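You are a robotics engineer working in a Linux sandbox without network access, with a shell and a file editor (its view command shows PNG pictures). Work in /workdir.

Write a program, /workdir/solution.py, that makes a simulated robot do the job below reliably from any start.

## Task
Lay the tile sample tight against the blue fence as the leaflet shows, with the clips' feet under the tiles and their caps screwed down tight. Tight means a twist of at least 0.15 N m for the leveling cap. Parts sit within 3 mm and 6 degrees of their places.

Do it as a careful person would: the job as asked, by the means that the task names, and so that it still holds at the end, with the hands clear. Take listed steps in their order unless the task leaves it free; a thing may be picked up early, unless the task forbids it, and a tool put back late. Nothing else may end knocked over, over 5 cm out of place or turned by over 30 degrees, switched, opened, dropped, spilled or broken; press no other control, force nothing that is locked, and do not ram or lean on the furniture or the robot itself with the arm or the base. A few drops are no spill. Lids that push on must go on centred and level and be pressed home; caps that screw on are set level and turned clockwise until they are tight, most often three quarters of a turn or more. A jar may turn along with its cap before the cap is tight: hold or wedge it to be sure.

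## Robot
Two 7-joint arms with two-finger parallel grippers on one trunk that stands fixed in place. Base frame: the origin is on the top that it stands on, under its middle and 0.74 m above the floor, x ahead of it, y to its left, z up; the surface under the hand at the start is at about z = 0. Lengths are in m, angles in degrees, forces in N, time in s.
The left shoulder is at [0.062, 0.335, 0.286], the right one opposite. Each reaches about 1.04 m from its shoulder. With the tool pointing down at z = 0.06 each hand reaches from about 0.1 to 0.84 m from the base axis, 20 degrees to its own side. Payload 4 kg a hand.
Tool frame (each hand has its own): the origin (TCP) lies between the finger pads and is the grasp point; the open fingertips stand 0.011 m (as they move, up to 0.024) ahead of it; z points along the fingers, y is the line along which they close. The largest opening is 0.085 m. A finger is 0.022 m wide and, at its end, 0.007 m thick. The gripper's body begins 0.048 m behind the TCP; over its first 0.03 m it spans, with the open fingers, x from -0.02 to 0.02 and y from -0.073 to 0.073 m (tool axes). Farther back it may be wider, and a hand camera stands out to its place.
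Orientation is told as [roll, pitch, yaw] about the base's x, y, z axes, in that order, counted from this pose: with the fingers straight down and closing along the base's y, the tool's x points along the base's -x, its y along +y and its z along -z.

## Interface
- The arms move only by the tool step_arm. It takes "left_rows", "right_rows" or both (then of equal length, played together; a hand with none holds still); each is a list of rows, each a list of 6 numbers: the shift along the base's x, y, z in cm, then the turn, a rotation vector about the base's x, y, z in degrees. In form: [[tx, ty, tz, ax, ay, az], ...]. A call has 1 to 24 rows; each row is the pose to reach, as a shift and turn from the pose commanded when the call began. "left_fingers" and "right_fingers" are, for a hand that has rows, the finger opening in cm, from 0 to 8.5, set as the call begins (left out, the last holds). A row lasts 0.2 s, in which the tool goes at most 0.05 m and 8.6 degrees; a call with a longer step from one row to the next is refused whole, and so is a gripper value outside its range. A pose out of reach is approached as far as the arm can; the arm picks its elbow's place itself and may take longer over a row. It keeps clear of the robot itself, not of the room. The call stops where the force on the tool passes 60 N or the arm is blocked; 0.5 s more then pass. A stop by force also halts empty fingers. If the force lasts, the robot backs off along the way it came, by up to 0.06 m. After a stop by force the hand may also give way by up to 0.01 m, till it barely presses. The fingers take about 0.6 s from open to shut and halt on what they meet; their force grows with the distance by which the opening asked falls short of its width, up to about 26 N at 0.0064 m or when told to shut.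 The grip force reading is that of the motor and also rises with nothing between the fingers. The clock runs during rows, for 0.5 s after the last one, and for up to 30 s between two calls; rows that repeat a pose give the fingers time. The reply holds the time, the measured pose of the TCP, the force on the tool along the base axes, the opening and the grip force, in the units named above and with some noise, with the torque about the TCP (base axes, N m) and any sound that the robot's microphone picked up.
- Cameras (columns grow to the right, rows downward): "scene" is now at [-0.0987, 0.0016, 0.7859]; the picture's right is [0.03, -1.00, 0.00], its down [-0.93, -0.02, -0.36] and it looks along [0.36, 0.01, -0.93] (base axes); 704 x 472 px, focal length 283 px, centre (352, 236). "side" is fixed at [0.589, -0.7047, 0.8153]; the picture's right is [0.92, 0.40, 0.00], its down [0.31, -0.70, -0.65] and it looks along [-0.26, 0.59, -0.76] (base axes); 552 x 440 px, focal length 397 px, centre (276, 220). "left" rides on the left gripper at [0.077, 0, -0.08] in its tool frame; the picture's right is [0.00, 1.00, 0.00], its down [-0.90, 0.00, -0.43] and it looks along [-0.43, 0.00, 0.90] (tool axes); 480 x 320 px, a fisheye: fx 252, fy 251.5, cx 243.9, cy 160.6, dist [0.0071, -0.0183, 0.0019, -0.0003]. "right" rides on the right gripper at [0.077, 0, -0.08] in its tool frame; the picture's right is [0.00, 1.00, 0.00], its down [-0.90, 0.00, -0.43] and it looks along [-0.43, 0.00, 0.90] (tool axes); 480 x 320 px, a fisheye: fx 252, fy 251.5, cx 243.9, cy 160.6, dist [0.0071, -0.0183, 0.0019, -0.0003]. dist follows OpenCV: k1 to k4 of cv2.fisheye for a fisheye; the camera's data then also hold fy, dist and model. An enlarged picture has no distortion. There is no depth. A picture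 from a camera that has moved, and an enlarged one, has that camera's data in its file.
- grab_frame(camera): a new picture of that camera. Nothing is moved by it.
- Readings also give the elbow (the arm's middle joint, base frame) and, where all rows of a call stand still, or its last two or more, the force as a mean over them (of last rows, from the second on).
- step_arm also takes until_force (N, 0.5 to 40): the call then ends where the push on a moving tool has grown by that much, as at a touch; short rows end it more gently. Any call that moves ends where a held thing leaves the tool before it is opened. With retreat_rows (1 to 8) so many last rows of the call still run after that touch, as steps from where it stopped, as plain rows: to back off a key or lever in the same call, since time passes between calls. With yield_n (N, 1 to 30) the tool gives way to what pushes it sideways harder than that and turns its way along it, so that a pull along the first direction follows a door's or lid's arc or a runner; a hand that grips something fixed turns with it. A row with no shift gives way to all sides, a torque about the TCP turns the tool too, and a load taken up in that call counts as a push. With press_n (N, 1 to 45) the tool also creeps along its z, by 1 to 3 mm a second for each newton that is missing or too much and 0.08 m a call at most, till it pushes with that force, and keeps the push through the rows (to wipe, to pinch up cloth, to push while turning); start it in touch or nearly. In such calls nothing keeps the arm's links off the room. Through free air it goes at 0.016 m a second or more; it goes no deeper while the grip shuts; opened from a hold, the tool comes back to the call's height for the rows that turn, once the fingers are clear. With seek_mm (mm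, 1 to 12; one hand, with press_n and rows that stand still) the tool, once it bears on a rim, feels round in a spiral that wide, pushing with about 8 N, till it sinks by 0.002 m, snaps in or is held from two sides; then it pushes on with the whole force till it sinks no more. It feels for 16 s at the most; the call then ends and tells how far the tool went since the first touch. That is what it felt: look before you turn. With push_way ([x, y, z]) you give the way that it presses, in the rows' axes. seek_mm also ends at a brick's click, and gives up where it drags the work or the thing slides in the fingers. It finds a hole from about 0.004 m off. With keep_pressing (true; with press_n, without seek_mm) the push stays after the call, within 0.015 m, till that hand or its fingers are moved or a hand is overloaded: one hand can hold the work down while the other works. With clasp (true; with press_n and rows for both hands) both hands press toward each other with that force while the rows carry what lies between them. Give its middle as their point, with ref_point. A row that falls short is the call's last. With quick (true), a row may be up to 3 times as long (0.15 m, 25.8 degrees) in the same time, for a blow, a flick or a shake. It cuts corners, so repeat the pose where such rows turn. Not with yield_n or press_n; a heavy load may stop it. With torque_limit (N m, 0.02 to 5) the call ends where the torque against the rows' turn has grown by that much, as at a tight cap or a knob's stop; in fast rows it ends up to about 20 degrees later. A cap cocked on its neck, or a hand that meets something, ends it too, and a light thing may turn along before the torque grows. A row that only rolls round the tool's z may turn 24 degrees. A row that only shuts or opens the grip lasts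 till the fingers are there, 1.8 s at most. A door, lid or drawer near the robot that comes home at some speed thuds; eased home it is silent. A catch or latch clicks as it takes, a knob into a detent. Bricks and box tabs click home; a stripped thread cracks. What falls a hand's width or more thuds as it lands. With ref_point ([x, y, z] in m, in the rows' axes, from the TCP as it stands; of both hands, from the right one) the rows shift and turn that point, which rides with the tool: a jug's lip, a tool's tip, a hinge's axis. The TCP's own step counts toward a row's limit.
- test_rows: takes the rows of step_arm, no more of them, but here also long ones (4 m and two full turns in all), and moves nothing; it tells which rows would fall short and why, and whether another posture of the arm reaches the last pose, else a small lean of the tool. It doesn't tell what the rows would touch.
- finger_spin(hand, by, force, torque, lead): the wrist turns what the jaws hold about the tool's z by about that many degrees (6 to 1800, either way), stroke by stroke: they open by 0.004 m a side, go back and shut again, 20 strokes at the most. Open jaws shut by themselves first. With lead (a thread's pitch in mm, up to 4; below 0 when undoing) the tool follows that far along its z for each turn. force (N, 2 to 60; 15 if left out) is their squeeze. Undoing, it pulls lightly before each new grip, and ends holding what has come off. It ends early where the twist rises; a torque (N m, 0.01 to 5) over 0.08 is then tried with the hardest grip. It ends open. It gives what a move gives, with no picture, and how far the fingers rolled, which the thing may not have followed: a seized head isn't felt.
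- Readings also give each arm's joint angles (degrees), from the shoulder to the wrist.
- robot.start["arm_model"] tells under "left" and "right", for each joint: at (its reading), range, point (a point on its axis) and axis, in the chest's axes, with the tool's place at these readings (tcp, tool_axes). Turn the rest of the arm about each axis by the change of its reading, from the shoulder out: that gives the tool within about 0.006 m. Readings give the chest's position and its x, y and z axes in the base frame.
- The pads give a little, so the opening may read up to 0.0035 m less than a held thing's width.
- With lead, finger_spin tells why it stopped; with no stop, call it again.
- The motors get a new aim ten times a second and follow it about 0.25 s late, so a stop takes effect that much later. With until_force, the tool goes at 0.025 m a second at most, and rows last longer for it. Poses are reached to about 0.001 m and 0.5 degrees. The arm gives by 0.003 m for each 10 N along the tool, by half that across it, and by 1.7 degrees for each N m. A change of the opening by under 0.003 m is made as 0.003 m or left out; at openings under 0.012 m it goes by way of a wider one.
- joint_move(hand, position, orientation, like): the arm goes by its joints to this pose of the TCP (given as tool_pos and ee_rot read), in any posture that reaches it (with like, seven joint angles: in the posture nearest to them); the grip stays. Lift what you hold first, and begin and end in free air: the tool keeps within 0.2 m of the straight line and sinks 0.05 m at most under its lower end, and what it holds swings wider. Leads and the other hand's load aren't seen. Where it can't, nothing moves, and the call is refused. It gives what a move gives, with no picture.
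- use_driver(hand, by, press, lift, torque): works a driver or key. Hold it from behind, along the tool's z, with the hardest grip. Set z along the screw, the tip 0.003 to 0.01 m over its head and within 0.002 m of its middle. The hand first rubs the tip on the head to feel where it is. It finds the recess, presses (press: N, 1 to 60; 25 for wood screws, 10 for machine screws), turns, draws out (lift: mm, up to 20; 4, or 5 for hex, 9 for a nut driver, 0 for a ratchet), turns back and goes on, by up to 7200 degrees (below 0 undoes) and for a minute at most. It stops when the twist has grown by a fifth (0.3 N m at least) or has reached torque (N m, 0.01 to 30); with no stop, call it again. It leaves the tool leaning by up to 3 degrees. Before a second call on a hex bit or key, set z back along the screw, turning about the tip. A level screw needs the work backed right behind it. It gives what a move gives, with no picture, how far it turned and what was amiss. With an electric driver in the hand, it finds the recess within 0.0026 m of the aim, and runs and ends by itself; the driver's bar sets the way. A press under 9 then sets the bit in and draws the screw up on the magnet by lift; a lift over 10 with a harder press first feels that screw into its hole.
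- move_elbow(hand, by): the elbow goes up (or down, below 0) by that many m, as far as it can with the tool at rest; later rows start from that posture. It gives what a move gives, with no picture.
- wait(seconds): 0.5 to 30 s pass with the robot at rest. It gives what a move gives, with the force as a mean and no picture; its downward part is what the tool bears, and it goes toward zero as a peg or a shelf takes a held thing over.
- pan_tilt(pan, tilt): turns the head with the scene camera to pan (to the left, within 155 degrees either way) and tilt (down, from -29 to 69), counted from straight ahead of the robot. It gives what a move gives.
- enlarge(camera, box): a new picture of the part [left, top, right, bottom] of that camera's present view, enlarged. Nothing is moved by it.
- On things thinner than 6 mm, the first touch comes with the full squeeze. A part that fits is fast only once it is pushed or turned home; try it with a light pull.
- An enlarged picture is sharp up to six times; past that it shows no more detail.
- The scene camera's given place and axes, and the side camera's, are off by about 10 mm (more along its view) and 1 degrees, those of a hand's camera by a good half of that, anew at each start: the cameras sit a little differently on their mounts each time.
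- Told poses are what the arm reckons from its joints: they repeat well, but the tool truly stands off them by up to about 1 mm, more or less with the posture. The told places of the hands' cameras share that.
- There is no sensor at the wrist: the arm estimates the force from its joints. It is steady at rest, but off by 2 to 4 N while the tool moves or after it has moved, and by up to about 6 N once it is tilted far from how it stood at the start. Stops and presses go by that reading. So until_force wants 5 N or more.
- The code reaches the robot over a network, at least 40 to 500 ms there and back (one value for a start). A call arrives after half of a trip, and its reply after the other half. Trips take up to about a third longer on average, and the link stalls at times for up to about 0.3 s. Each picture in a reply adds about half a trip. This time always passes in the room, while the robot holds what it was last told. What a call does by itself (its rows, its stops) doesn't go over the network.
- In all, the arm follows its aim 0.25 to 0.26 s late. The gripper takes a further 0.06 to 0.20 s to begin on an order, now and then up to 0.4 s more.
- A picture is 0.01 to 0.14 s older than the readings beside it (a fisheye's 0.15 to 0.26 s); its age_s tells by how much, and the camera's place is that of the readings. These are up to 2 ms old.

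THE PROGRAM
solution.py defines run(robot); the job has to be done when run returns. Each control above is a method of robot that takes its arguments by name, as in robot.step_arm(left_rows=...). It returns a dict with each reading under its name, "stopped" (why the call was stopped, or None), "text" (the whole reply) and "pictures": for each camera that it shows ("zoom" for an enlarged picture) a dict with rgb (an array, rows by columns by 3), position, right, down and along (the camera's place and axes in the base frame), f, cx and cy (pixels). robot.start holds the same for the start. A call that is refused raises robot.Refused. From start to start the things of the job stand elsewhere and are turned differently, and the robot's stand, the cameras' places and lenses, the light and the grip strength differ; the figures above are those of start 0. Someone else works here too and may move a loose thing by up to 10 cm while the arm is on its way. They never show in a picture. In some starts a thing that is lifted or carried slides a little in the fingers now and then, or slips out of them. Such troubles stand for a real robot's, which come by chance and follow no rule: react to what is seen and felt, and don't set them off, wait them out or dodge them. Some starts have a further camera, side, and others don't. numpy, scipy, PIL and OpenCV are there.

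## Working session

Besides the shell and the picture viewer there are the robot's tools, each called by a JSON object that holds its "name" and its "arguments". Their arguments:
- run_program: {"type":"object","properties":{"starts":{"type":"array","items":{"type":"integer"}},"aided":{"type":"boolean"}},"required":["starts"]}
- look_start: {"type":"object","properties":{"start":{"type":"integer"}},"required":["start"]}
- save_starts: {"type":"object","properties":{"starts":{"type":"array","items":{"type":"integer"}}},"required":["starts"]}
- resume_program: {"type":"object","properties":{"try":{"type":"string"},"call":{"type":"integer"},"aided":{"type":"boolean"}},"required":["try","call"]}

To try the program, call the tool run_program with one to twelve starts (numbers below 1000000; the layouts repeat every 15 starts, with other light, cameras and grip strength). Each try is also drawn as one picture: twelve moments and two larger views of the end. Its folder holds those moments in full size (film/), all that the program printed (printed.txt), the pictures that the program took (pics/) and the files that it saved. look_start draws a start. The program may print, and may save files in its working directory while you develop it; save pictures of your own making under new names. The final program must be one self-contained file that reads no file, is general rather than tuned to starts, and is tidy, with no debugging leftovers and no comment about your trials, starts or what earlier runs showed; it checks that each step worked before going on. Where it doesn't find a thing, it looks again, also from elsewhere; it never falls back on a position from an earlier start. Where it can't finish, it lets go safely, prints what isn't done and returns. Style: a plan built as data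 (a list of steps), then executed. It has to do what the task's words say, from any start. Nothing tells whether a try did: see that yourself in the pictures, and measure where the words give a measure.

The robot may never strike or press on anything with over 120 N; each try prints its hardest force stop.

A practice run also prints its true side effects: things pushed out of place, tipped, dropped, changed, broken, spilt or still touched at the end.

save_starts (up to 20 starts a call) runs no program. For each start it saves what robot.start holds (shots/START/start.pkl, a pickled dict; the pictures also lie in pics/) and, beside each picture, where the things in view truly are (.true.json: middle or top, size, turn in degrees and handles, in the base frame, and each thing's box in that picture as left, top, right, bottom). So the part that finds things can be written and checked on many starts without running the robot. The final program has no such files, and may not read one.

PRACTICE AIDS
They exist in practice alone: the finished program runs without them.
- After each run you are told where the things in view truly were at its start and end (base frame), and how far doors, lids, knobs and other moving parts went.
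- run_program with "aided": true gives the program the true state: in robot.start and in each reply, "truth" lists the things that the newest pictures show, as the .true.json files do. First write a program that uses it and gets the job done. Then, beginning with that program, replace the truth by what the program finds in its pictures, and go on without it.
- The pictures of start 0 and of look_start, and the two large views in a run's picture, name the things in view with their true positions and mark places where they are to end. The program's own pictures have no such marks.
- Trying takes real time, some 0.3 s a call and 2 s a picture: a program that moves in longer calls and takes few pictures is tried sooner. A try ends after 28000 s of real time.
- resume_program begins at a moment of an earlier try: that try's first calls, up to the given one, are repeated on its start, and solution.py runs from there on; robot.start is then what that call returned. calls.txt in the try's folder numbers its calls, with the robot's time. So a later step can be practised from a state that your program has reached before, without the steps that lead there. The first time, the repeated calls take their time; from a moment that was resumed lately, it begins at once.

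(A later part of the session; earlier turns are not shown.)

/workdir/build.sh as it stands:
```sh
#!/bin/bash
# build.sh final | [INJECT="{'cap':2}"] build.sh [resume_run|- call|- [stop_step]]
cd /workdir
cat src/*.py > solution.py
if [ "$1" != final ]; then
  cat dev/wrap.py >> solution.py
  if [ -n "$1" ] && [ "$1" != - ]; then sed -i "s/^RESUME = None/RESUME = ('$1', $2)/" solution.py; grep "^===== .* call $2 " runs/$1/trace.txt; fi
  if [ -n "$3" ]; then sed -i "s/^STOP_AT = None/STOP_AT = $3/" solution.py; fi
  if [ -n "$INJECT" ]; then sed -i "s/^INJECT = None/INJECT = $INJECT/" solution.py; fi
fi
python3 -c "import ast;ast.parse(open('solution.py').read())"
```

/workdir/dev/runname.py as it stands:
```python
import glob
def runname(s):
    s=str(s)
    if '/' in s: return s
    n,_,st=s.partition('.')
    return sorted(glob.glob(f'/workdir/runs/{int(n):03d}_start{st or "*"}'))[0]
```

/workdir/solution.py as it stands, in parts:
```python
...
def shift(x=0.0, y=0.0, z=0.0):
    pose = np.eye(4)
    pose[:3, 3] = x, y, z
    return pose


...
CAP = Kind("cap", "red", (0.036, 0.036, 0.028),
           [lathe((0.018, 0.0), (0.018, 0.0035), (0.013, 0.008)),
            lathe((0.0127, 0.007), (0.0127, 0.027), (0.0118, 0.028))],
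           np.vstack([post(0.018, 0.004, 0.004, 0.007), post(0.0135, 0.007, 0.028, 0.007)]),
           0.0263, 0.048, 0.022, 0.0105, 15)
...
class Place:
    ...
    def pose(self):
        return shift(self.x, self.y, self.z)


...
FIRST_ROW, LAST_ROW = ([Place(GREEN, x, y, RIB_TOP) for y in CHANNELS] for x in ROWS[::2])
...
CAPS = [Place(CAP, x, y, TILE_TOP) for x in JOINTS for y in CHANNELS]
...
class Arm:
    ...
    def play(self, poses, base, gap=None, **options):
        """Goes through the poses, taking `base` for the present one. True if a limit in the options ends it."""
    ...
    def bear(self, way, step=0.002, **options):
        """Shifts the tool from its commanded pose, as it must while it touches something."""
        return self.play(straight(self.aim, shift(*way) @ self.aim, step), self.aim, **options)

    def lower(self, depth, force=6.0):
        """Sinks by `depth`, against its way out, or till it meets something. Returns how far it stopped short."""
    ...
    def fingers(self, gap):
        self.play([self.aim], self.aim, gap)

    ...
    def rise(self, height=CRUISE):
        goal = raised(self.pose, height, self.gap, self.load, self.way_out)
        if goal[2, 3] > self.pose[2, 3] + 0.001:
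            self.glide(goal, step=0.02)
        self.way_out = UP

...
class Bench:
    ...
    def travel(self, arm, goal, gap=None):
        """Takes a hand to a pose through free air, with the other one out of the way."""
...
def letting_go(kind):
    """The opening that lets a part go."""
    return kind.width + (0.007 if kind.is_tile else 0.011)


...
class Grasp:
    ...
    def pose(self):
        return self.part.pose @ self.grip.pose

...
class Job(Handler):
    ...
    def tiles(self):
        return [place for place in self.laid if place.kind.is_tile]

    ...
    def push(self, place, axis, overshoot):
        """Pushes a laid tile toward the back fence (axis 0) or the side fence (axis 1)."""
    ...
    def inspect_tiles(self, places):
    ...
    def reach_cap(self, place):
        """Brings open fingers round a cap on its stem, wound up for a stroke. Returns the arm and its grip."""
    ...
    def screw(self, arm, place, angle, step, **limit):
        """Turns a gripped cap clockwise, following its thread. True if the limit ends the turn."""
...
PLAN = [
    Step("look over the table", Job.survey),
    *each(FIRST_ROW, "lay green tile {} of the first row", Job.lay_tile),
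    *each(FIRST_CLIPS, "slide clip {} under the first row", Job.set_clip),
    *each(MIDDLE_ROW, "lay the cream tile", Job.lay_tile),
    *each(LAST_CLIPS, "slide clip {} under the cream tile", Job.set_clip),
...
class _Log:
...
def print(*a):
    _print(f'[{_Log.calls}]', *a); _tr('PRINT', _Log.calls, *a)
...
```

```bash
cd /workdir; for s in 20 21 23 25 26; do echo == $s; grep "   laid" runs/035_start$s/trace.txt | tail -6 | cut -c1-420 | sed "s/loose.*//" ; done; cat dev/tr.py; python3 dev/tr.py 35.21 864 900
```

```text
== 20
   laid [('gr', [-0.0, -0.2, 0.0], 0.1), ('gr', [-0.0, -0.4, 0.0], 0.2), ('cl', [-0.9, -0.2, 0.0], -0.4), ('cl', [-0.3, -0.3, 0.0], 0.5), ('cr', [0.3, -0.3, 0.0], 0.0), ('cl', [0.7, -0.3, 0.0], -0.4), ('cl', [0.9, -0.2, 0.0], -0.3), ('gr', [0.5, -0.1, 0.0], 0.2), ('gr', [0.5, -0.5, 0.0], 0.4), ('ca', [-0.1, 0.3, 3.1], -0.0), ('ca', [0.1, -0.4, 3.0], 0.0), ('ca', [1.2, 0.1, 1.4], 0.0), ('ca', [1.8, -0.8, 2.8], 0.0)] l
   laid [('gr', [-0.4, 0.1, 0.0], -0.0), ('gr', [-0.3, -0.9, 0.0], 0.1), ('cl', [-0.9, -0.2, 0.0], -0.4), ('cl', [-0.3, -0.3, 0.0], 0.5), ('cr', [-0.1, -0.3, 0.0], -0.0), ('cl', [0.7, -0.3, 0.0], -0.4), ('cl', [0.9, -0.2, 0.0], -0.3), ('gr', [0.4, -0.3, 0.0], -0.0), ('gr', [0.4, -0.9, 0.0], -0.1), ('ca', [-0.2, 0.4, -1.0], 0.0), ('ca', [0.1, -0.4, 3.0], 0.0), ('ca', [1.2, 0.1, 1.4], 0.0), ('ca', [1.8, -0.8, 2.8], 0.0
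   laid [('gr', [-0.2, 0.2, 0.0], -0.1), ('gr', [-0.2, -0.9, 0.0], -0.1), ('cl', [-0.9, -0.2, 0.0], -0.4), ('cl', [-0.3, -0.3, 0.0], 0.5), ('cr', [0.2, -0.5, 0.0], 0.1), ('cl', [0.7, -0.3, 0.0], -0.4), ('cl', [0.9, -0.2, 0.0], -0.3), ('gr', [0.9, -0.4, 0.0], -0.0), ('gr', [0.7, -1.1, 0.0], 0.1), ('ca', [-0.2, 0.4, -1.0], 0.0), ('ca', [2.6, 0.3, -0.4], 0.0), ('ca', [1.2, 0.1, 1.4], 0.0), ('ca', [1.8, -0.8, 2.8], 0.0)]
   laid [('gr', [-0.3, 1.3, 0.0], -0.0), ('gr', [-0.3, 0.5, 0.0], -0.0), ('cl', [-0.9, -0.2, 0.0], -0.4), ('cl', [-0.3, -0.3, 0.0], 0.5), ('cr', [0.0, 0.4, 0.0], 0.0), ('cl', [0.7, -0.3, 0.0], -0.4), ('cl', [0.9, -0.2, 0.0], -0.3), ('gr', [0.6, 0.4, 0.0], 0.1), ('gr', [0.5, 0.2, 0.0], -0.1), ('ca', [-0.2, 0.4, -1.0], 0.0), ('ca', [2.6, 0.3, -0.4], 0.0), ('ca', [2.2, 0.3, -1.0], 0.0), ('ca', [1.8, -0.8, 2.8], 0.0)] lo
   laid [('gr', [-0.3, 0.9, 0.0], -0.1), ('gr', [-0.2, 0.0, 0.0], -0.1), ('cl', [-0.9, -0.2, 0.0], -0.4), ('cl', [-0.3, -0.3, 0.0], 0.5), ('cr', [0.1, 0.2, 0.0], -0.2), ('cl', [0.7, -0.3, 0.0], -0.4), ('cl', [0.9, -0.2, 0.0], -0.3), ('gr', [1.4, 0.5, 0.0], 0.0), ('gr', [0.9, 0.3, 0.0], -0.1), ('ca', [-0.2, 0.4, -1.0], 0.0), ('ca', [2.6, 0.3, -0.4], 0.0), ('ca', [2.2, 0.3, -1.0], 0.0), ('ca', [2.1, 0.4, -1.6], 0.0)] l
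   laid [('gr', [-0.3, 0.8, 0.0], -0.0), ('gr', [-0.2, 0.1, 0.0], -0.1), ('cl', [-0.9, -0.2, 0.0], -0.4), ('cl', [-0.3, -0.3, 0.0], 0.5), ('cr', [0.1, 0.2, 0.0], -0.0), ('cl', [0.7, -0.3, 0.0], -0.4), ('cl', [0.9, -0.2, 0.0], -0.3), ('gr', [1.5, 0.5, 0.0], 0.0), ('gr', [1.3, 0.0, 0.0], -0.0), ('ca', [-0.2, 0.4, -1.0], 0.0), ('ca', [2.6, 0.3, -0.4], 0.0), ('ca', [2.2, 0.3, -1.0], 0.0), ('ca', [2.1, 0.4, -1.6], 0.0)] l
== 21
   laid [('gr', [-0.2, -0.1, 0.0], 0.4), ('gr', [-0.1, -0.9, 0.0], -0.0), ('cl', [-0.1, 0.5, 0.0], -0.1), ('cl', [0.2, 0.1, 0.0], -0.1), ('cr', [0.2, -0.2, 0.0], 0.1), ('cl', [1.2, 0.2, 0.0], -0.5), ('cl', [0.8, 0.7, -0.0], 0.1), ('gr', [1.4, -0.2, 0.0], -0.1), ('gr', [0.3, -1.0, 0.0], -0.0), ('ca', [-0.1, -0.2, 1.2], 0.0), ('ca', [0.2, 0.1, 3.2], 0.0), ('ca', [1.5, -0.2, 1.3], 0.0), ('ca', [1.6, -0.0, 3.2], 0.0)] lo
   laid [('gr', [0.4, -0.2, 0.0], 0.2), ('gr', [0.3, -1.1, 0.0], 0.0), ('cl', [-0.1, 0.5, 0.0], -0.1), ('cl', [0.2, 0.1, 0.0], -0.1), ('cr', [0.5, -0.4, 0.0], 0.0), ('cl', [1.2, 0.2, 0.0], -0.5), ('cl', [0.8, 0.7, -0.0], 0.1), ('gr', [0.9, -0.2, 0.0], 0.5), ('gr', [0.8, -1.1, 0.0], 0.0), ('ca', [0.1, 0.2, -0.9], 0.0), ('ca', [0.2, 0.1, 3.2], 0.0), ('ca', [1.5, -0.2, 1.3], 0.0), ('ca', [1.6, -0.0, 3.2], 0.0)] 
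   laid [('gr', [0.2, 0.2, 0.0], 0.1), ('gr', [-0.1, -0.8, 0.0], 0.2), ('cl', [-0.1, 0.5, 0.0], -0.1), ('cl', [0.2, 0.1, 0.0], -0.1), ('cr', [0.5, -0.3, 0.0], 0.1), ('cl', [1.2, 0.2, 0.0], -0.5), ('cl', [0.8, 0.7, -0.0], 0.1), ('gr', [0.9, -0.1, 0.0], 0.3), ('gr', [0.9, -0.9, 0.0], 0.1), ('ca', [0.1, 0.2, -0.9], 0.0), ('ca', [2.2, 0.1, 0.1], 0.0), ('ca', [1.5, -0.2, 1.3], 0.0), ('ca', [1.6, -0.0, 3.2], 0.0)] 
   laid [('gr', [0.1, 0.6, 0.0], 0.2), ('gr', [-0.1, -0.1, 0.0], 0.0), ('cl', [-0.1, 0.5, 0.0], -0.1), ('cl', [0.2, 0.1, 0.0], -0.1), ('cr', [0.5, -0.2, 0.0], -0.0), ('cl', [1.2, 0.2, 0.0], -0.5), ('cl', [0.8, 0.7, -0.0], 0.1), ('gr', [0.9, 0.1, 0.0], 0.2), ('gr', [1.0, 0.4, 0.0], -0.0), ('ca', [0.1, 0.2, -0.9], 0.0), ('ca', [2.2, 0.1, 0.1], 0.0), ('ca', [1.8, -0.1, -0.4], 0.0), ('ca', [1.6, -0.0, 3.2], 0.0)] 
   laid [('gr', [0.2, 0.8, 0.0], 0.0), ('gr', [0.2, 0.1, 0.0], -0.1), ('cl', [-0.1, 0.5, 0.0], -0.1), ('cl', [0.2, 0.1, 0.0], -0.1), ('cr', [0.7, 0.0, 0.0], -0.1), ('cl', [1.2, 0.2, 0.0], -0.5), ('cl', [0.8, 0.7, -0.0], 0.1), ('gr', [1.5, 0.4, 0.0], 0.3), ('gr', [1.4, 0.6, 0.0], -0.1), ('ca', [0.1, 0.2, -0.9], 0.0), ('ca', [2.2, 0.1, 0.1], 0.0), ('ca', [1.8, -0.1, -0.4], 0.0), ('ca', [2.5, 0.3, -1.0], 0.0)] 
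   laid [('gr', [0.1, 0.9, 0.0], 0.2), ('gr', [0.0, 0.2, 0.0], 0.1), ('cl', [-0.1, 0.5, 0.0], -0.1), ('cl', [0.2, 0.1, 0.0], -0.1), ('cr', [0.5, 0.3, 0.0], -0.1), ('cl', [1.2, 0.2, 0.0], -0.5), ('cl', [0.8, 0.7, -0.0], 0.1), ('gr', [1.2, 0.8, 0.0], 0.4), ('gr', [1.5, 0.7, 0.0], 0.0), ('ca', [0.1, 0.2, -0.9], 0.0), ('ca', [2.2, 0.1, 0.1], 0.0), ('ca', [1.8, -0.1, -0.4], 0.0), ('ca', [2.5, 0.3, -1.0], 0.0)] 
== 23
   laid [('gr', [-0.8, -0.3, 0.0], 0.1), ('gr', [-0.6, -0.1, 0.0], 0.1), ('cl', [-0.7, 0.0, 0.0], -0.2), ('cl', [-0.4, 0.3, 0.0], -0.4), ('cr', [-0.3, -0.4, 0.0], -0.0), ('cl', [1.0, -0.4, 0.0], -0.6), ('cl', [1.4, -0.6, 0.0], -0.1), ('gr', [0.2, -0.2, 0.0], -0.1), ('gr', [0.4, -0.4, 0.0], 0.2), ('ca', [0.1, -0.6, 3.0], -0.0), ('ca', [-0.2, 0.3, 3.1], 0.0), ('ca', [1.0, 0.0, 1.8], 0.0), ('ca', [1.4, -0.5, 1.3], 0.0)]
   laid [('gr', [-0.3, 0.1, 0.0], -0.1), ('gr', [-0.1, -0.6, 0.0], -0.1), ('cl', [-0.7, 0.0, 0.0], -0.2), ('cl', [-0.4, 0.3, 0.0], -0.4), ('cr', [0.1, -0.5, 0.0], -0.1), ('cl', [1.0, -0.4, 0.0], -0.6), ('cl', [1.4, -0.6, 0.0], -0.1), ('gr', [0.8, -0.5, 0.0], 0.1), ('gr', [0.7, -0.9, 0.0], -0.1), ('ca', [1.3, 0.3, 0.3], -0.0), ('ca', [-0.2, 0.3, 3.1], 0.0), ('ca', [1.0, 0.0, 1.8], 0.0), ('ca', [1.4, -0.5, 1.3], 0.0)] 
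   laid [('gr', [-0.2, 0.9, 0.0], 0.2), ('gr', [-0.5, 0.2, 0.0], 0.0), ('cl', [-0.7, 0.0, 0.0], -0.2), ('cl', [-0.4, 0.3, 0.0], -0.4), ('cr', [0.0, 0.2, 0.0], 0.2), ('cl', [1.0, -0.4, 0.0], -0.6), ('cl', [1.4, -0.6, 0.0], -0.1), ('gr', [0.9, 0.3, 0.0], -0.2), ('gr', [0.2, -0.5, 0.0], -0.0), ('ca', [1.3, 0.3, 0.3], -0.0), ('ca', [0.3, 0.6, 0.2], 0.0), ('ca', [1.0, 0.0, 1.8], 0.0), ('ca', [1.4, -0.5, 1.3], 0.0)] 
   laid [('gr', [-0.1, 0.9, 0.0], -0.1), ('gr', [-0.2, 0.1, 0.0], -0.0), ('cl', [-0.7, 0.0, 0.0], -0.2), ('cl', [-0.4, 0.3, 0.0], -0.4), ('cr', [0.5, -0.1, 0.0], -0.1), ('cl', [1.0, -0.4, 0.0], -0.6), ('cl', [1.4, -0.6, 0.0], -0.1), ('gr', [0.8, 0.2, 0.0], -0.1), ('gr', [1.0, -0.7, 0.0], -0.0), ('ca', [1.3, 0.3, 0.3], -0.0), ('ca', [0.3, 0.6, 0.2], 0.0), ('ca', [1.7, 0.5, -0.1], 0.0), ('ca', [1.4, -0.5, 1.3], 0.0)] l
   laid [('gr', [-0.3, 1.0, 0.0], 0.1), ('gr', [-0.2, 0.3, 0.0], -0.1), ('cl', [-0.7, 0.0, 0.0], -0.2), ('cl', [-0.4, 0.3, 0.0], -0.4), ('cr', [0.6, 0.4, 0.0], -0.2), ('cl', [1.0, -0.4, 0.0], -0.6), ('cl', [1.4, -0.6, 0.0], -0.1), ('gr', [1.7, 0.5, 0.0], -0.2), ('gr', [1.5, -0.2, 0.0], -0.2), ('ca', [1.3, 0.3, 0.3], -0.0), ('ca', [0.3, 0.6, 0.2], 0.0), ('ca', [1.7, 0.5, -0.1], 0.0), ('ca', [2.8, 0.1, -0.0], 0.0)] loo
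   laid [('gr', [-0.4, 0.9, 0.0], 0.0), ('gr', [-0.2, 0.1, 0.0], 0.0), ('cl', [-0.7, 0.0, 0.0], -0.2), ('cl', [-0.4, 0.3, 0.0], -0.4), ('cr', [0.3, 0.2, 0.0], 0.0), ('cl', [1.0, -0.4, 0.0], -0.6), ('cl', [1.4, -0.6, 0.0], -0.1), ('gr', [1.4, 0.3, 0.0], -0.2), ('gr', [1.3, -0.4, 0.0], -0.5), ('ca', [1.3, 0.3, 0.3], -0.0), ('ca', [0.3, 0.6, 0.2], 0.0), ('ca', [1.7, 0.5, -0.1], 0.0), ('ca', [2.8, 0.1, -0.0], 0.0)] 
== 25
   laid [('gr', [0.3, -0.0, 0.0], -0.4), ('gr', [0.0, -0.2, 0.0], -0.2), ('cl', [-0.9, -0.1, 0.0], -0.3), ('cl', [-0.7, 0.8, 0.0], -0.0), ('cr', [0.2, -0.1, 0.0], -0.0), ('cl', [1.3, 0.1, 0.0], 0.7), ('cl', [0.8, -0.6, 0.0], -0.0), ('gr', [1.0, -0.1, 0.0], -0.1), ('gr', [1.0, -0.2, 0.0], -0.2), ('ca', [0.7, 1.0, 1.3], -0.0), ('ca', [-0.2, 1.4, 4.7], -0.0), ('ca', [1.6, 0.1, 3.4], -0.0), ('ca', [1.3, 0.2, 3.3], -0.0)]
   laid [('gr', [-0.3, 0.3, 0.0], 0.0), ('gr', [-0.2, -0.3, 0.0], 0.1), ('cl', [-0.9, -0.1, 0.0], -0.3), ('cl', [-0.7, 0.8, 0.0], -0.0), ('cr', [0.1, -0.3, 0.0], -0.0), ('cl', [1.3, 0.1, 0.0], 0.7), ('cl', [0.8, -0.6, 0.0], -0.0), ('gr', [0.8, 0.5, 0.0], -0.1), ('gr', [0.8, -0.0, 0.0], 0.1), ('ca', [0.0, -0.2, -0.4], -0.0), ('ca', [-0.2, 1.4, 4.7], -0.0), ('ca', [1.6, 0.1, 3.4], -0.0), ('ca', [1.3, 0.2, 3.3], -0.0)] 
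   laid [('gr', [-0.1, 0.5, 0.0], 0.1), ('gr', [-0.2, -0.1, 0.0], 0.0), ('cl', [-0.9, -0.1, 0.0], -0.3), ('cl', [-0.7, 0.8, 0.0], -0.0), ('cr', [0.2, -0.1, 0.0], 0.1), ('cl', [1.3, 0.1, 0.0], 0.7), ('cl', [0.8, -0.6, 0.0], -0.0), ('gr', [1.0, 0.5, 0.0], -0.0), ('gr', [0.7, 0.2, 0.0], 0.1), ('ca', [0.0, -0.2, -0.4], -0.0), ('ca', [0.3, -0.0, -1.1], -0.0), ('ca', [1.6, 0.1, 3.4], -0.0), ('ca', [1.3, 0.2, 3.3], -0.0)] l
   laid [('gr', [-0.4, 0.3, 0.0], -0.0), ('gr', [-0.2, -0.1, 0.0], -0.3), ('cl', [-0.9, -0.1, 0.0], -0.3), ('cl', [-0.7, 0.8, 0.0], -0.0), ('cr', [0.3, -0.4, 0.0], -0.1), ('cl', [1.3, 0.1, 0.0], 0.7), ('cl', [0.8, -0.6, 0.0], -0.0), ('gr', [1.0, 0.4, 0.0], 0.1), ('gr', [1.1, 0.1, 0.0], 0.0), ('ca', [0.0, -0.2, -0.4], -0.0), ('ca', [0.3, -0.0, -1.1], -0.0), ('ca', [2.0, 0.2, 0.1], -0.0), ('ca', [1.3, 0.2, 3.3], -0.0)]
   laid [('gr', [-0.7, 0.1, 0.0], -0.1), ('gr', [-0.5, -0.3, 0.0], -0.1), ('cl', [-0.9, -0.1, 0.0], -0.3), ('cl', [-0.7, 0.8, 0.0], -0.0), ('cr', [-0.2, -0.6, 0.0], -0.1), ('cl', [1.3, 0.1, 0.0], 0.7), ('cl', [0.8, -0.6, 0.0], -0.0), ('gr', [0.9, -0.2, 0.0], -0.2), ('gr', [0.4, -0.7, 0.0], 0.0), ('ca', [0.0, -0.2, -0.4], -0.0), ('ca', [0.3, -0.0, -1.1], -0.0), ('ca', [2.0, 0.2, 0.1], -0.0), ('ca', [2.0, -0.0, -0.0], 
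   laid [('gr', [-0.5, 0.9, 0.0], -0.0), ('gr', [-0.2, 0.5, 0.0], -0.0), ('cl', [-0.9, -0.1, 0.0], -0.3), ('cl', [-0.7, 0.8, 0.0], -0.0), ('cr', [0.0, 0.4, 0.0], -0.1), ('cl', [1.3, 0.1, 0.0], 0.7), ('cl', [0.8, -0.6, 0.0], -0.0), ('gr', [1.3, 0.5, 0.0], -0.1), ('gr', [1.3, -0.0, 0.0], -0.3), ('ca', [0.0, -0.2, -0.4], -0.0), ('ca', [0.3, -0.0, -1.1], -0.0), ('ca', [2.0, 0.2, 0.1], -0.0), ('ca', [2.0, -0.0, -0.0], -0.
== 26
   laid [('gr', [-0.5, -0.1, 0.0], 0.2), ('gr', [-0.1, -0.3, 0.0], 0.1), ('cl', [-0.5, -0.5, 0.0], -0.6), ('cl', [-0.2, 0.0, 0.0], 0.5), ('cr', [0.3, -0.0, 0.0], 0.1), ('cl', [1.0, 0.1, 0.0], 0.1), ('cl', [1.3, -0.3, 0.0], 0.4), ('gr', [0.6, 0.1, 0.0], -0.0), ('gr', [0.4, -0.1, 0.0], -0.1), ('ca', [0.0, -0.5, 2.8], 0.0), ('ca', [0.4, -0.2, 2.7], 0.0), ('ca', [1.7, 0.0, 1.7], 0.0), ('ca', [1.5, 0.3, 1.5], 0.0)] 
   laid [('gr', [0.2, 0.5, 0.0], 0.0), ('gr', [0.2, -0.5, 0.0], -0.0), ('cl', [-0.5, -0.5, 0.0], -0.6), ('cl', [-0.2, 0.0, 0.0], 0.5), ('cr', [0.2, 0.1, 0.0], 0.0), ('cl', [1.0, 0.1, 0.0], 0.1), ('cl', [1.3, -0.3, 0.0], 0.4), ('gr', [0.6, 0.2, 0.0], 0.0), ('gr', [0.6, -0.5, 0.0], 0.0), ('ca', [-0.0, -0.7, -0.5], 0.0), ('ca', [0.4, -0.2, 2.7], 0.0), ('ca', [1.7, 0.0, 1.7], 0.0), ('ca', [1.5, 0.3, 1.5], 0.0)] 
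   laid [('gr', [-0.1, 0.9, 0.0], -0.0), ('gr', [-0.3, -0.1, 0.0], 0.0), ('cl', [-0.5, -0.5, 0.0], -0.6), ('cl', [-0.2, 0.0, 0.0], 0.5), ('cr', [-0.1, 0.0, 0.0], 0.1), ('cl', [1.0, 0.1, 0.0], 0.1), ('cl', [1.3, -0.3, 0.0], 0.4), ('gr', [0.4, 0.1, 0.0], 0.2), ('gr', [0.2, -0.6, 0.0], 0.1), ('ca', [-0.0, -0.7, -0.5], 0.0), ('ca', [1.1, -0.1, -0.9], 0.0), ('ca', [1.7, 0.0, 1.7], 0.0), ('ca', [1.5, 0.3, 1.5], 0.0)] 
   laid [('gr', [0.3, 1.2, 0.0], 0.2), ('gr', [0.1, 0.3, 0.0], 0.0), ('cl', [-0.5, -0.5, 0.0], -0.6), ('cl', [-0.2, 0.0, 0.0], 0.5), ('cr', [0.2, 0.2, 0.0], 0.1), ('cl', [1.0, 0.1, 0.0], 0.1), ('cl', [1.3, -0.3, 0.0], 0.4), ('gr', [0.6, 0.5, 0.0], 0.1), ('gr', [0.5, 0.5, 0.0], 0.1), ('ca', [-0.0, -0.7, -0.5], 0.0), ('ca', [1.1, -0.1, -0.9], 0.0), ('ca', [1.1, 0.3, -0.6], 0.0), ('ca', [1.5, 0.3, 1.5], 0.0)] 
   laid [('gr', [0.3, 0.9, 0.0], 0.2), ('gr', [-0.0, 0.0, 0.0], 0.0), ('cl', [-0.5, -0.5, 0.0], -0.6), ('cl', [-0.2, 0.0, 0.0], 0.5), ('cr', [0.2, 0.2, 0.0], 0.1), ('cl', [1.0, 0.1, 0.0], 0.1), ('cl', [1.3, -0.3, 0.0], 0.4), ('gr', [1.4, 0.3, 0.0], -0.1), ('gr', [0.6, 0.3, 0.0], 0.2), ('ca', [-0.0, -0.7, -0.5], 0.0), ('ca', [1.1, -0.1, -0.9], 0.0), ('ca', [1.1, 0.3, -0.6], 0.0), ('ca', [1.3, 0.8, -0.9], 0.0)] 
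   laid [('gr', [0.2, 1.1, 0.0], -0.0), ('gr', [0.1, 0.1, 0.0], -0.1), ('cl', [-0.5, -0.5, 0.0], -0.6), ('cl', [-0.2, 0.0, 0.0], 0.5), ('cr', [0.2, 0.5, 0.0], 0.0), ('cl', [1.0, 0.1, 0.0], 0.1), ('cl', [1.3, -0.3, 0.0], 0.4), ('gr', [1.2, 0.5, 0.0], 0.0), ('gr', [1.1, -0.1, 0.0], 0.1), ('ca', [-0.0, -0.7, -0.5], 0.0), ('ca', [1.1, -0.1, -0.9], 0.0), ('ca', [1.1, 0.3, -0.6], 0.0), ('ca', [1.3, 0.8, -0.9], 0.0)] 
import sys,re,glob
from runname import runname; run=runname(sys.argv[1])
a,b=int(sys.argv[2]),int(sys.argv[3]); pat=sys.argv[4] if len(sys.argv)>4 else ''
cur=0
for l in open(run+'/trace.txt'):
    m=re.match(r'(\d+) ',l)
    if m: cur=int(m[1])
    if a<=cur<=b and re.search(pat,l) and 'laid [' not in l and 'enlarge' not in l and 'grab_frame' not in l:
        l=re.sub(r'(\w+>)+(\w+>\w+) ',r'\2 ',l); l=l.replace("'",'').replace(', ',',').replace('right_','').replace('left_','')
        l=l if ' fit ' in l else re.sub(r'\[(-?0\.\d+),(-?0\.\d+),(-?0\.\d+)\] \[',lambda m:'[%.1f,%.1f,%.1f] ['%tuple(1000*float(x) for x in m.groups()),l,count=1)
        if '-q' not in sys.argv: l=re.sub(r' q \[.*?\]','',l)
        print(re.sub(r'stopped in row (\d+) \(\w+ hand\): (.{30}).*',r'STOP\1 \2',l.rstrip())[:190])
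    fit cap agree 0.92 sight 1.00 moved [-0.5,1.1,-1.0] [0.0,0.0,-0.0] err [-0.8,0.7,-0.5] yaw 79.1 tilt 0.0/0
===== step 18 check the sample and clear the hands call 864 t 1400 real 2088
865 1403s L route>mend_posture 0 {hand: left,by: 0.2} [331.6,144.0,94.7] [-0.1,0.3,-178.4] F [-1.2,1.4,-1.5] Tz -0.23 g 0.038
867 1406s L travel>follow 8 {fingers: 7.0} [373.9,190.5,149.8] [0.0,0.1,135.0] F [0.1,-1.0,-0.6] Tz -0.29 g 0.07
    fit green tile agree 1.00 sight 0.86 moved [0.1,0.2,0.0] [0.0,0.0,0.1] err [0.0,0.3,0.5] yaw 0.2 tilt 0.0/0
    fit green tile agree 1.00 sight 0.84 moved [0.2,0.2,0.0] [0.0,0.0,0.1] err [0.5,1.4,0.5] yaw 0.1 tilt 0.0/0
    fit cream tile agree 1.00 sight 0.67 moved [0.2,0.1,0.0] [0.0,0.0,0.0] err [0.4,0.6,0.5] yaw -0.0 tilt 0.0/0
    fit green tile agree 1.00 sight 0.87 moved [0.1,0.3,0.0] [0.0,0.0,-0.2] err [-0.2,0.1,0.5] yaw 0.2 tilt 0.0/0
    fit green tile agree 1.00 sight 0.86 moved [0.2,1.3,0.0] [0.0,0.0,-1.3] err [0.6,0.4,0.5] yaw 0.7 tilt 0.0/0
870 1408s L travel>follow 8 {fingers: 7.0} [372.2,281.1,46.3] [-0.1,-0.2,135.1] F [1.3,0.3,-1.5] Tz -0.04 g 0.0696
871 1410s L lower>bear 3 {until_force: 6.0} [372.7,280.8,34.9] [-0.1,-0.2,135.1] F [1.8,-1.1,0.0] Tz -0.1 g 0.0696
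872 1411s L shove>bear 5 {until_force: 22} [377.0,276.0,35.4] [0.0,-1.0,135.4] F [-9.0,12.6,3.9] Tz -0.2 g 0.07
873 1412s L shove>bear 3  [376.4,277.4,35.1] [-0.2,-0.1,135.1] F [-0.6,-0.7,-0.3] Tz -0.2 g 0.07
875 1416s L travel>follow 13 {fingers: 7.0} [284.3,192.9,48.6] [0.1,-12.2,135.4] F [0.7,1.0,0.2] Tz -0.24 g 0.07
876 1417s L lower>bear 3 {until_force: 6.0} [284.7,192.5,37.3] [0.1,-12.2,135.5] F [0.4,-0.5,-1.0] Tz -0.13 g 0.0696
877 1419s L shove>bear 6 {until_force: 22} [290.0,186.1,36.6] [0.3,-13.2,135.0] F [-9.4,10.7,3.2] Tz -0.1 g 0.0696
878 1420s L shove>bear 3  [290.5,187.7,36.1] [0.0,-12.0,135.2] F [0.0,-0.2,-0.5] Tz -0.2 g 0.0696
880 1423s L travel>follow 8 {fingers: 7.0} [374.7,190.4,150.3] [0.1,-0.3,135.0] F [0.7,-2.6,-0.1] Tz -0.2 g 0.07
    fit green tile agree 1.00 sight 0.86 moved [-0.4,-0.2,0.0] [0.0,0.0,-0.0] err [-0.4,0.1,0.5] yaw 0.2 tilt 0.0/0
    fit green tile agree 1.00 sight 0.84 moved [-0.4,-0.2,0.0] [0.0,0.0,-0.1] err [0.0,1.1,0.5] yaw 0.1 tilt 0.0/0
    fit cream tile agree 1.00 sight 0.68 moved [-0.4,-0.3,0.0] [0.0,0.0,-0.0] err [-0.0,0.3,0.5] yaw -0.0 tilt 0.0/0
    fit green tile agree 1.00 sight 0.87 moved [-1.5,0.6,0.0] [0.0,0.0,0.4] err [-0.6,-0.4,0.5] yaw 0.5 tilt 0.0/0
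    fit green tile agree 1.00 sight 0.86 moved [-2.1,0.6,0.0] [0.0,0.0,-0.2] err [1.1,0.5,0.5] yaw -0.1 tilt 0.0/0
883 1426s L travel>follow 8 {fingers: 7.0} [371.2,280.4,47.1] [-0.1,-0.1,135.5] F [0.3,-2.0,-1.2] Tz -0.14 g 0.07
884 1427s L lower>bear 4 {until_force: 6.0} [372.0,280.4,34.7] [-0.1,-0.1,135.5] F [0.3,-1.0,-0.8] Tz -0.28 g 0.0696
885 1429s L shove>bear 6 {until_force: 22} [376.4,274.9,34.5] [0.0,-0.9,135.6] F [-10.1,12.3,3.8] Tz -0.35 g 0.07
886 1430s L shove>bear 3  [375.6,276.9,34.0] [0.0,0.1,135.2] F [0.4,-0.2,-1.5] Tz -0.3 g 0.07
888 1434s L travel>follow 13 {fingers: 7.0} [285.3,191.3,48.5] [0.0,-12.0,135.0] F [1.9,-0.2,-0.3] Tz 0.01 g 0.07
889 1435s L lower>bear 3 {until_force: 6.0} [285.5,191.0,37.0] [0.0,-12.0,135.0] F [2.2,-0.6,1.0] Tz -0.1 g 0.0696
890 1436s L shove>bear 6 {until_force: 22} [290.3,185.5,37.7] [0.1,-13.1,135.2] F [-7.7,11.3,4.3] Tz -0.1 g 0.07
891 1438s L shove>bear 3  [290.4,186.4,37.4] [0.0,-11.9,135.0] F [1.0,0.2,0.6] Tz -0.08 g 0.0696
893 1440s L travel>follow 8 {fingers: 7.0} [374.0,190.3,150.3] [0.1,0.0,135.4] F [0.5,-0.9,1.1] Tz -0.25 g 0.07
    fit green tile agree 1.00 sight 0.86 moved [0.2,-0.1,0.0] [0.0,0.0,0.1] err [-0.1,0.1,0.5] yaw 0.3 tilt 0.0/0
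    fit green tile agree 1.00 sight 0.84 moved [0.2,-0.2,0.0] [0.0,0.0,0.1] err [0.2,0.9,0.5] yaw 0.2 tilt 0.0/0
    fit cream tile agree 1.00 sight 0.68 moved [0.2,-0.1,0.0] [0.0,0.0,0.1] err [0.2,0.2,0.5] yaw 0.0 tilt 0.0/0
    fit green tile agree 1.00 sight 0.87 moved [-0.9,0.8,0.0] [0.0,0.0,0.4] err [-0.4,-0.7,0.5] yaw -0.5 tilt 0.0/0
    fit green tile agree 1.00 sight 0.86 moved [-1.2,0.9,0.0] [0.0,0.0,0.0] err [1.2,0.0,0.5] yaw 0.1 tilt 0.0/0
896 1446s L park>follow 24  [404.9,596.0,332.8] [-0.2,-0.3,-56.7] F [0.3,-1.7,0.8] Tz -0.09 g 0.07
897 1447s L park>follow 2  [396.1,612.9,339.8] [-0.1,0.0,-49.9] F [0.6,-0.4,-1.0] Tz -0.26 g 0.07
898 1450s L park>mend_posture 0 {hand: left,by: 0.2} [396.2,612.9,339.9] [-0.1,0.0,-50.0] F [0.4,-0.8,0.0] Tz -0.18 g 0.07
PRINT 898 The sample is laid and its caps are tight.
```

```bash
cd /workdir; cp -r src /tmp/src_v4; ./build.sh 035_start21 864; cat >> solution.py <<'EOF'

def _fin(self):
    def show(tag):
        self.inspect_tiles(self.tiles())
        print(tag, [np.round(((self.laid[p] - p.pose)[:2, 3]) * 1000, 1).tolist() for p in self.tiles()], [(t['name'][:12], t['centre'][:2], t['yaw']) for t in _Log.truth if 'tile' in t['name'] or 'clip' in t['name']])
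    def shove(arm, pose, gap, way, distance, back=0.005):
        self.travel(arm, shift(z=0.012) @ pose, gap)
        arm.lower(arm.pose[2, 3] - pose[2, 3])
        arm.bear(way * (distance - way @ (arm.pose - pose)[:3, 3]), 0.002, until_force=_F[0])
        arm.play([arm.aim] * 3, arm.aim)
        arm.bear(way * -back, 0.005)
    self.shove = shove
    show('before')
    for f, o in ((30, .013), (40, .019)):
        _F[0] = f
        for p in LAST_ROW: self.push(p, 0, o)
        show(f'after {f}')
    del self.shove
    raise SystemExit
_F = [0]
PLAN[-1].action = _fin
EOF
```

```text
===== step 18 check the sample and clear the hands call 864 t 1400 real 2088
```

{"name": "resume_program", "arguments": {"try": "035_start21", "call": 864, "aided": true}}

```text
start 21: the program ran to its end; ended at 1452 s after 34 calls; force stops 0; side effects: none; picture: runs/036_start21/film.png
truly, at the start (base frame, m): short green floor tile middle [0.309, 0.423, 0.005], turned 91.0 degrees; short green floor tile middle [0.485, 0.527, 0.005], turned -137.0 degrees; short green floor tile middle [0.615, 0.372, 0.005], turned -113.0 degrees; short green floor tile middle [0.672, 0.612, 0.005], turned 121.0 degrees; long cream floor tile middle [0.75, 0.343, 0.005], turned 37.0 degrees; leveling clip middle [0.179, 0.072, 0.023], turned -55.0 degrees; leveling clip middle [0.054, 0.076, 0.023], turned 109.0 degrees; leveling clip middle [0.103, -0.156, 0.023], turned -82.0 degrees; leveling clip middle [0.086, -0.084, 0.023], turned 139.0 degrees; leveling cap middle [0.298, -0.012, 0.014], turned -173.0 degrees; leveling cap middle [0.277, -0.165, 0.014], turned -141.0 degrees; leveling cap middle [0.266, -0.082, 0.014], turned -75.0 degrees; leveling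 cap middle [0.023, -0.224, 0.014], turned 27.0 degrees; tile leaflet middle [0.603, -0.053, 0.133], turned -141.0 degrees
truly, at the end (base frame, m): short green floor tile middle [0.314, 0.161, 0.02], turned 45.0 degrees; short green floor tile middle [0.477, 0.176, 0.02], turned -135.0 degrees; short green floor tile middle [0.389, 0.087, 0.02], turned -135.0 degrees; short green floor tile middle [0.403, 0.25, 0.02], turned 46.0 degrees; long cream floor tile middle [0.396, 0.169, 0.02], turned 45.0 degrees; leveling clip middle [0.459, 0.195, 0.036], turned 44.0 degrees; leveling clip middle [0.334, 0.143, 0.036], turned -137.0 degrees; leveling clip middle [0.371, 0.106, 0.036], turned 43.0 degrees; leveling clip middle [0.422, 0.231, 0.036], turned -136.0 degrees; leveling cap middle [0.459, 0.195, 0.039], turned -77.0 degrees; leveling cap middle [0.422, 0.231, 0.039], turned 78.0 degrees; leveling cap middle [0.371, 0.106, 0.039], turned 118.0 degrees; leveling cap middle [0.334, 0.143, 0.039], turned -32.0 degrees; tile leaflet middle [0.603, -0.053, 0.133], turned -141.0 degrees; shirt leaflet middle [0.609, -0.819, 0.133], turned 135.0 degrees
[868] before [[0.3, 0.3], [0.3, -0.4], [0.8, -0.5], [1.9, -0.2], [2.3, -0.6]] [('short green ', [0.314, 0.163], 43.0), ('short green ', [0.477, 0.176], -135.0), ('short green ', [0.389, 0.087], -135.0), ('short green ', [0.403, 0.251], 45.0), ('long cream f', [0.396, 0.169], 45.0), ('leveling cli', [0.459, 0.195], 43.0), ('leveling cli', [0.333, 0.144], -139.0), ('leveling cli', [0.371, 0.107], 43.0), ('leveling cli', [0.421, 0.232], -138.0), ('tile leaflet', [0.603, -0.053], -141.0)]
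[883] after 30 [[0.2, 0.7], [0.2, -0.1], [0.4, -0.0], [1.0, 0.3], [1.3, 0.4]] [('short green ', [0.314, 0.162], 45.0), ('short green ', [0.477, 0.176], -135.0), ('short green ', [0.389, 0.087], -135.0), ('short green ', [0.403, 0.251], 45.0), ('long cream f', [0.396, 0.169], 45.0), ('leveling cli', [0.459, 0.195], 44.0), ('leveling cli', [0.333, 0.144], -138.0), ('leveling cli', [0.371, 0.107], 43.0), ('leveling cli', [0.422, 0.232], -138.0), ('tile leaflet', [0.603, -0.053], -141.0)]
[898] after 40 [[0.2, 0.9], [0.1, 0.3], [-0.0, 0.4], [0.0, 1.3], [0.4, 1.3]] [('short green ', [0.314, 0.161], 45.0), ('short green ', [0.477, 0.176], -135.0), ('short green ', [0.389, 0.087], -135.0), ('short green ', [0.403, 0.25], 46.0), ('long cream f', [0.396, 0.169], 45.0), ('leveling cli', [0.459, 0.195], 44.0), ('leveling cli', [0.334, 0.143], -137.0), ('leveling cli', [0.371, 0.106], 43.0), ('leveling cli', [0.422, 0.231], -136.0), ('tile leaflet', [0.603, -0.053], -141.0)]
calls 898 sim 1451.9 real 95
```

```bash
cd /workdir; python3 dev/tr.py 36.21 864 900 shove
```

```text
870 1408s L travel>follow 8 {fingers: 7.0} [372.3,281.6,46.1] [0.0,-0.2,135.1] F [1.5,0.5,-1.7] Tz -0.04 g 0.07
871 1410s L lower>bear 3 {until_force: 6.0} [372.6,281.5,35.4] [0.0,-0.3,135.1] F [1.4,-1.2,0.0] Tz -0.14 g 0.0696
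872 1412s L shove>bear 11 {until_force: 30} [377.4,275.9,35.1] [0.2,-1.6,135.5] F [-15.3,21.2,7.9] Tz -0.29 g 0.0704
873 1414s L push>shove 3  [377.6,275.6,35.1] [0.2,-1.6,135.6] F [-15.0,20.3,7.6] Tz -0.23 g 0.0704
874 1415s L shove>bear 4  [376.9,277.5,34.8] [0.0,-0.2,135.1] F [1.1,-0.2,0.3] Tz -0.31 g 0.07
876 1418s L travel>follow 13 {fingers: 7.0} [285.0,193.2,48.6] [0.2,-11.9,135.3] F [0.5,0.1,0.6] Tz -0.24 g 0.07
877 1420s L lower>bear 3 {until_force: 6.0} [285.3,192.9,36.3] [0.2,-11.9,135.3] F [0.9,0.3,-0.7] Tz -0.21 g 0.0696
878 1423s L shove>bear 12 {until_force: 30} [290.5,185.8,36.8] [0.5,-13.6,135.0] F [-12.5,14.7,5.7] Tz -0.34 g 0.07
879 1424s L push>shove 3  [290.7,185.5,36.8] [0.5,-13.6,135.0] F [-12.3,14.5,5.7] Tz -0.33 g 0.07
880 1426s L shove>bear 4  [290.8,187.6,36.3] [0.1,-11.9,135.0] F [2.8,-0.2,-0.7] Tz -0.08 g 0.0696
885 1431s L travel>follow 8 {fingers: 7.0} [372.7,280.5,46.2] [0.1,0.1,135.3] F [1.6,0.4,0.2] Tz -0.22 g 0.0696
886 1432s L lower>bear 3 {until_force: 6.0} [373.0,280.5,34.8] [0.1,0.1,135.3] F [-0.1,-0.5,0.2] Tz -0.2 g 0.0696
887 1436s L shove>bear 14 {until_force: 40} [377.3,273.7,34.7] [0.1,-1.8,136.2] F [-20.2,26.1,9.7] Tz 0.08 g 0.0708
888 1437s L push>shove 3  [377.5,273.3,34.7] [0.1,-1.8,136.2] F [-20.1,25.5,9.7] Tz 0.09 g 0.0708
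889 1438s L shove>bear 5  [375.4,277.1,35.3] [-0.1,0.0,135.2] F [2.9,-0.8,-1.5] Tz -0.1 g 0.0696
891 1442s L travel>follow 13 {fingers: 7.0} [286.3,190.1,48.4] [0.0,-12.0,135.2] F [-0.6,0.1,-0.5] Tz -0.17 g 0.07
892 1443s L lower>bear 3 {until_force: 6.0} [286.2,190.4,37.1] [0.0,-12.0,135.2] F [0.6,-1.6,0.2] Tz -0.24 g 0.0696
893 1446s L shove>bear 14 {until_force: 40} [290.7,184.0,37.0] [0.1,-14.3,135.5] F [-19.4,20.7,7.8] Tz -0.16 g 0.0696
894 1448s L push>shove 3  [290.9,183.7,37.0] [0.1,-14.3,135.5] F [-19.3,20.2,7.6] Tz -0.17 g 0.0696
895 1449s L shove>bear 5  [289.8,186.4,36.8] [0.0,-11.9,135.2] F [0.5,0.3,-0.2] Tz -0.22 g 0.0696
```

```bash
cd /workdir; ./build.sh 035_start21 864; cat >> solution.py <<'EOF'

def _fin(self):
    def show(tag):
        self.inspect_tiles(self.tiles())
        print(tag, [np.round(((self.laid[p] - p.pose)[:2, 3]) * 1000, 1).tolist() for p in self.tiles()], [(t['name'][9:12], t['centre'][:2], t['yaw']) for t in _Log.truth if 'leaf' not in t['name']])
    def shove(arm, pose, gap, way, distance, back=0.005):
        self.travel(arm, shift(z=0.012) @ pose, gap)
        arm.lower(arm.pose[2, 3] - pose[2, 3])
        arm.bear(way * (distance - way @ (arm.pose - pose)[:3, 3]), 0.002, until_force=_F[0])
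        arm.bear(way * -back, 0.005)
    self.shove = shove
    show('before')
    _F[0] = 40
    for p in LAST_ROW: self.push(p, 0, .017)
    show(f'after x')
    for p in LAST_ROW[1:]: self.push(p, 1, .012)
    show(f'after y')
    for p in FIRST_ROW[1:]: self.push(p, 1, .012)
    show(f'after y')
    for place in CAPS:
        arm, grip = self.reach_cap(place); tw = []
        for _ in range(4):
            arm.fingers(0); self.screw(arm, place, 3.0, 1.5); held = arm.twist
            arm.fingers(letting_go(CAP)); tw.append(round(held - arm.twist, 2))
        print(tw); arm.rise()
    show('end')
    del self.shove
    raise SystemExit
_F = [0]
PLAN[-1].action = _fin
EOF
```

```text
===== step 18 check the sample and clear the hands call 864 t 1400 real 2088
```

{"name": "resume_program", "arguments": {"try": "035_start21", "call": 864, "aided": true}}

```text
start 21: the program ran to its end; ended at 1563 s after 116 calls; force stops 0; side effects: none; picture: runs/037_start21/film.png
truly, at the start (base frame, m): short green floor tile middle [0.309, 0.423, 0.005], turned 91.0 degrees; short green floor tile middle [0.485, 0.527, 0.005], turned -137.0 degrees; short green floor tile middle [0.615, 0.372, 0.005], turned -113.0 degrees; short green floor tile middle [0.672, 0.612, 0.005], turned 121.0 degrees; long cream floor tile middle [0.75, 0.343, 0.005], turned 37.0 degrees; leveling clip middle [0.179, 0.072, 0.023], turned -55.0 degrees; leveling clip middle [0.054, 0.076, 0.023], turned 109.0 degrees; leveling clip middle [0.103, -0.156, 0.023], turned -82.0 degrees; leveling clip middle [0.086, -0.084, 0.023], turned 139.0 degrees; leveling cap middle [0.298, -0.012, 0.014], turned -173.0 degrees; leveling cap middle [0.277, -0.165, 0.014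], turned -141.0 degrees; leveling cap middle [0.266, -0.082, 0.014], turned -75.0 degrees; leveling cap middle [0.023, -0.224, 0.014], turned 27.0 degrees; tile leaflet middle [0.603, -0.053, 0.133], turned -141.0 degrees
truly, at the end (base frame, m): short green floor tile middle [0.313, 0.164, 0.02], turned 44.0 degrees; short green floor tile middle [0.477, 0.176, 0.02], turned -135.0 degrees; short green floor tile middle [0.387, 0.088, 0.02], turned -136.0 degrees; short green floor tile middle [0.403, 0.252, 0.02], turned 45.0 degrees; long cream floor tile middle [0.395, 0.17, 0.02], turned 44.0 degrees; leveling clip middle [0.459, 0.195, 0.036], turned 43.0 degrees; leveling clip middle [0.332, 0.145, 0.036], turned -139.0 degrees; leveling clip middle [0.369, 0.108, 0.036], turned 42.0 degrees; leveling clip middle [0.421, 0.233, 0.036], turned -138.0 degrees; leveling cap middle [0.459, 0.195, 0.039], turned -84.0 degrees; leveling cap middle [0.421, 0.233, 0.039], turned 75.0 degrees; leveling cap middle [0.369, 0.108, 0.039], turned 117.0 degrees; leveling cap middle [0.332, 0.145, 0.039], turned -38.0 degrees; tile leaflet middle [0.603, -0.053, 0.133], turned -141.0 degrees
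.169], 45.0), ('cli', [0.459, 0.195], 43.0), ('cli', [0.333, 0.144], -139.0), ('cli', [0.371, 0.107], 43.0), ('cli', [0.421, 0.232], -138.0), ('cap', [0.459, 0.195], -78.0), ('cap', [0.421, 0.232], 76.0), ('cap', [0.371, 0.107], 118.0), ('cap', [0.333, 0.144], -34.0)]
[881] after x [[0.2, 1.0], [0.0, 0.2], [0.3, 0.4], [0.9, 0.9], [1.1, 0.9]] [('en ', [0.314, 0.162], 45.0), ('en ', [0.477, 0.176], -135.0), ('en ', [0.389, 0.087], -135.0), ('en ', [0.403, 0.251], 45.0), ('m f', [0.396, 0.169], 45.0), ('cli', [0.459, 0.195], 44.0), ('cli', [0.333, 0.144], -138.0), ('cli', [0.371, 0.107], 43.0), ('cli', [0.422, 0.232], -137.0), ('cap', [0.459, 0.195], -78.0), ('cap', [0.422, 0.232], 77.0), ('cap', [0.371, 0.107], 118.0), ('cap', [0.333, 0.144], -33.0)]
[890] after y [[0.3, 0.2], [0.2, -0.5], [0.6, -0.5], [1.2, -0.2], [1.4, -0.9]] [('en ', [0.315, 0.163], 44.0), ('en ', [0.478, 0.176], -135.0), ('en ', [0.389, 0.088], -135.0), ('en ', [0.403, 0.251], 45.0), ('m f', [0.396, 0.169], 45.0), ('cli', [0.459, 0.195], 44.0), ('cli', [0.334, 0.144], -138.0), ('cli', [0.371, 0.107], 43.0), ('cli', [0.422, 0.232], -137.0), ('cap', [0.459, 0.195], -78.0), ('cap', [0.422, 0.232], 77.0), ('cap', [0.371, 0.107], 118.0), ('cap', [0.334, 0.144], -33.0)]
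[899] after y [[0.4, -0.1], [0.1, -0.9], [0.5, -0.6], [1.2, -0.3], [1.5, -1.0]] [('en ', [0.314, 0.163], 45.0), ('en ', [0.478, 0.176], -135.0), ('en ', [0.39, 0.088], -135.0), ('en ', [0.403, 0.251], 45.0), ('m f', [0.396, 0.17], 45.0), ('cli', [0.459, 0.195], 44.0), ('cli', [0.334, 0.144], -138.0), ('cli', [0.371, 0.107], 43.0), ('cli', [0.422, 0.232], -137.0), ('cap', [0.459, 0.195], -78.0), ('cap', [0.422, 0.232], 77.0), ('cap', [0.371, 0.107], 119.0), ('cap', [0.334, 0.144], -33.0)]
[916] [0.4, 0.49, 0.46, 0.47]
[920] twists [0.4, 0.49, 0.46, 0.47]
[935] [0.44, 0.38, 0.35, 0.15]
[938] twists [0.44, 0.38, 0.35, 0.15]
[953] [0.39, 0.35, 0.28, 0.26]
[960] twists [0.39, 0.35, 0.28, 0.26]
[975] [0.41, 0.39, 0.38, 0.36]
[980] end [[0.6, 0.9], [1.8, 0.6], [2.4, -0.1], [2.5, -0.2], [3.8, -0.6]] [('en ', [0.313, 0.164], 44.0), ('en ', [0.477, 0.176], -135.0), ('en ', [0.387, 0.088], -136.0), ('en ', [0.403, 0.252], 45.0), ('m f', [0.395, 0.17], 44.0), ('cli', [0.459, 0.195], 43.0), ('cli', [0.332, 0.145], -139.0), ('cli', [0.369, 0.108], 42.0), ('cli', [0.421, 0.233], -138.0), ('cap', [0.459, 0.195], -84.0), ('cap', [0.421, 0.233], 75.0), ('cap', [0.369, 0.108], 117.0), ('cap', [0.332, 0.145], -38.0)]
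calls 980 sim 1562.3 real 263
```

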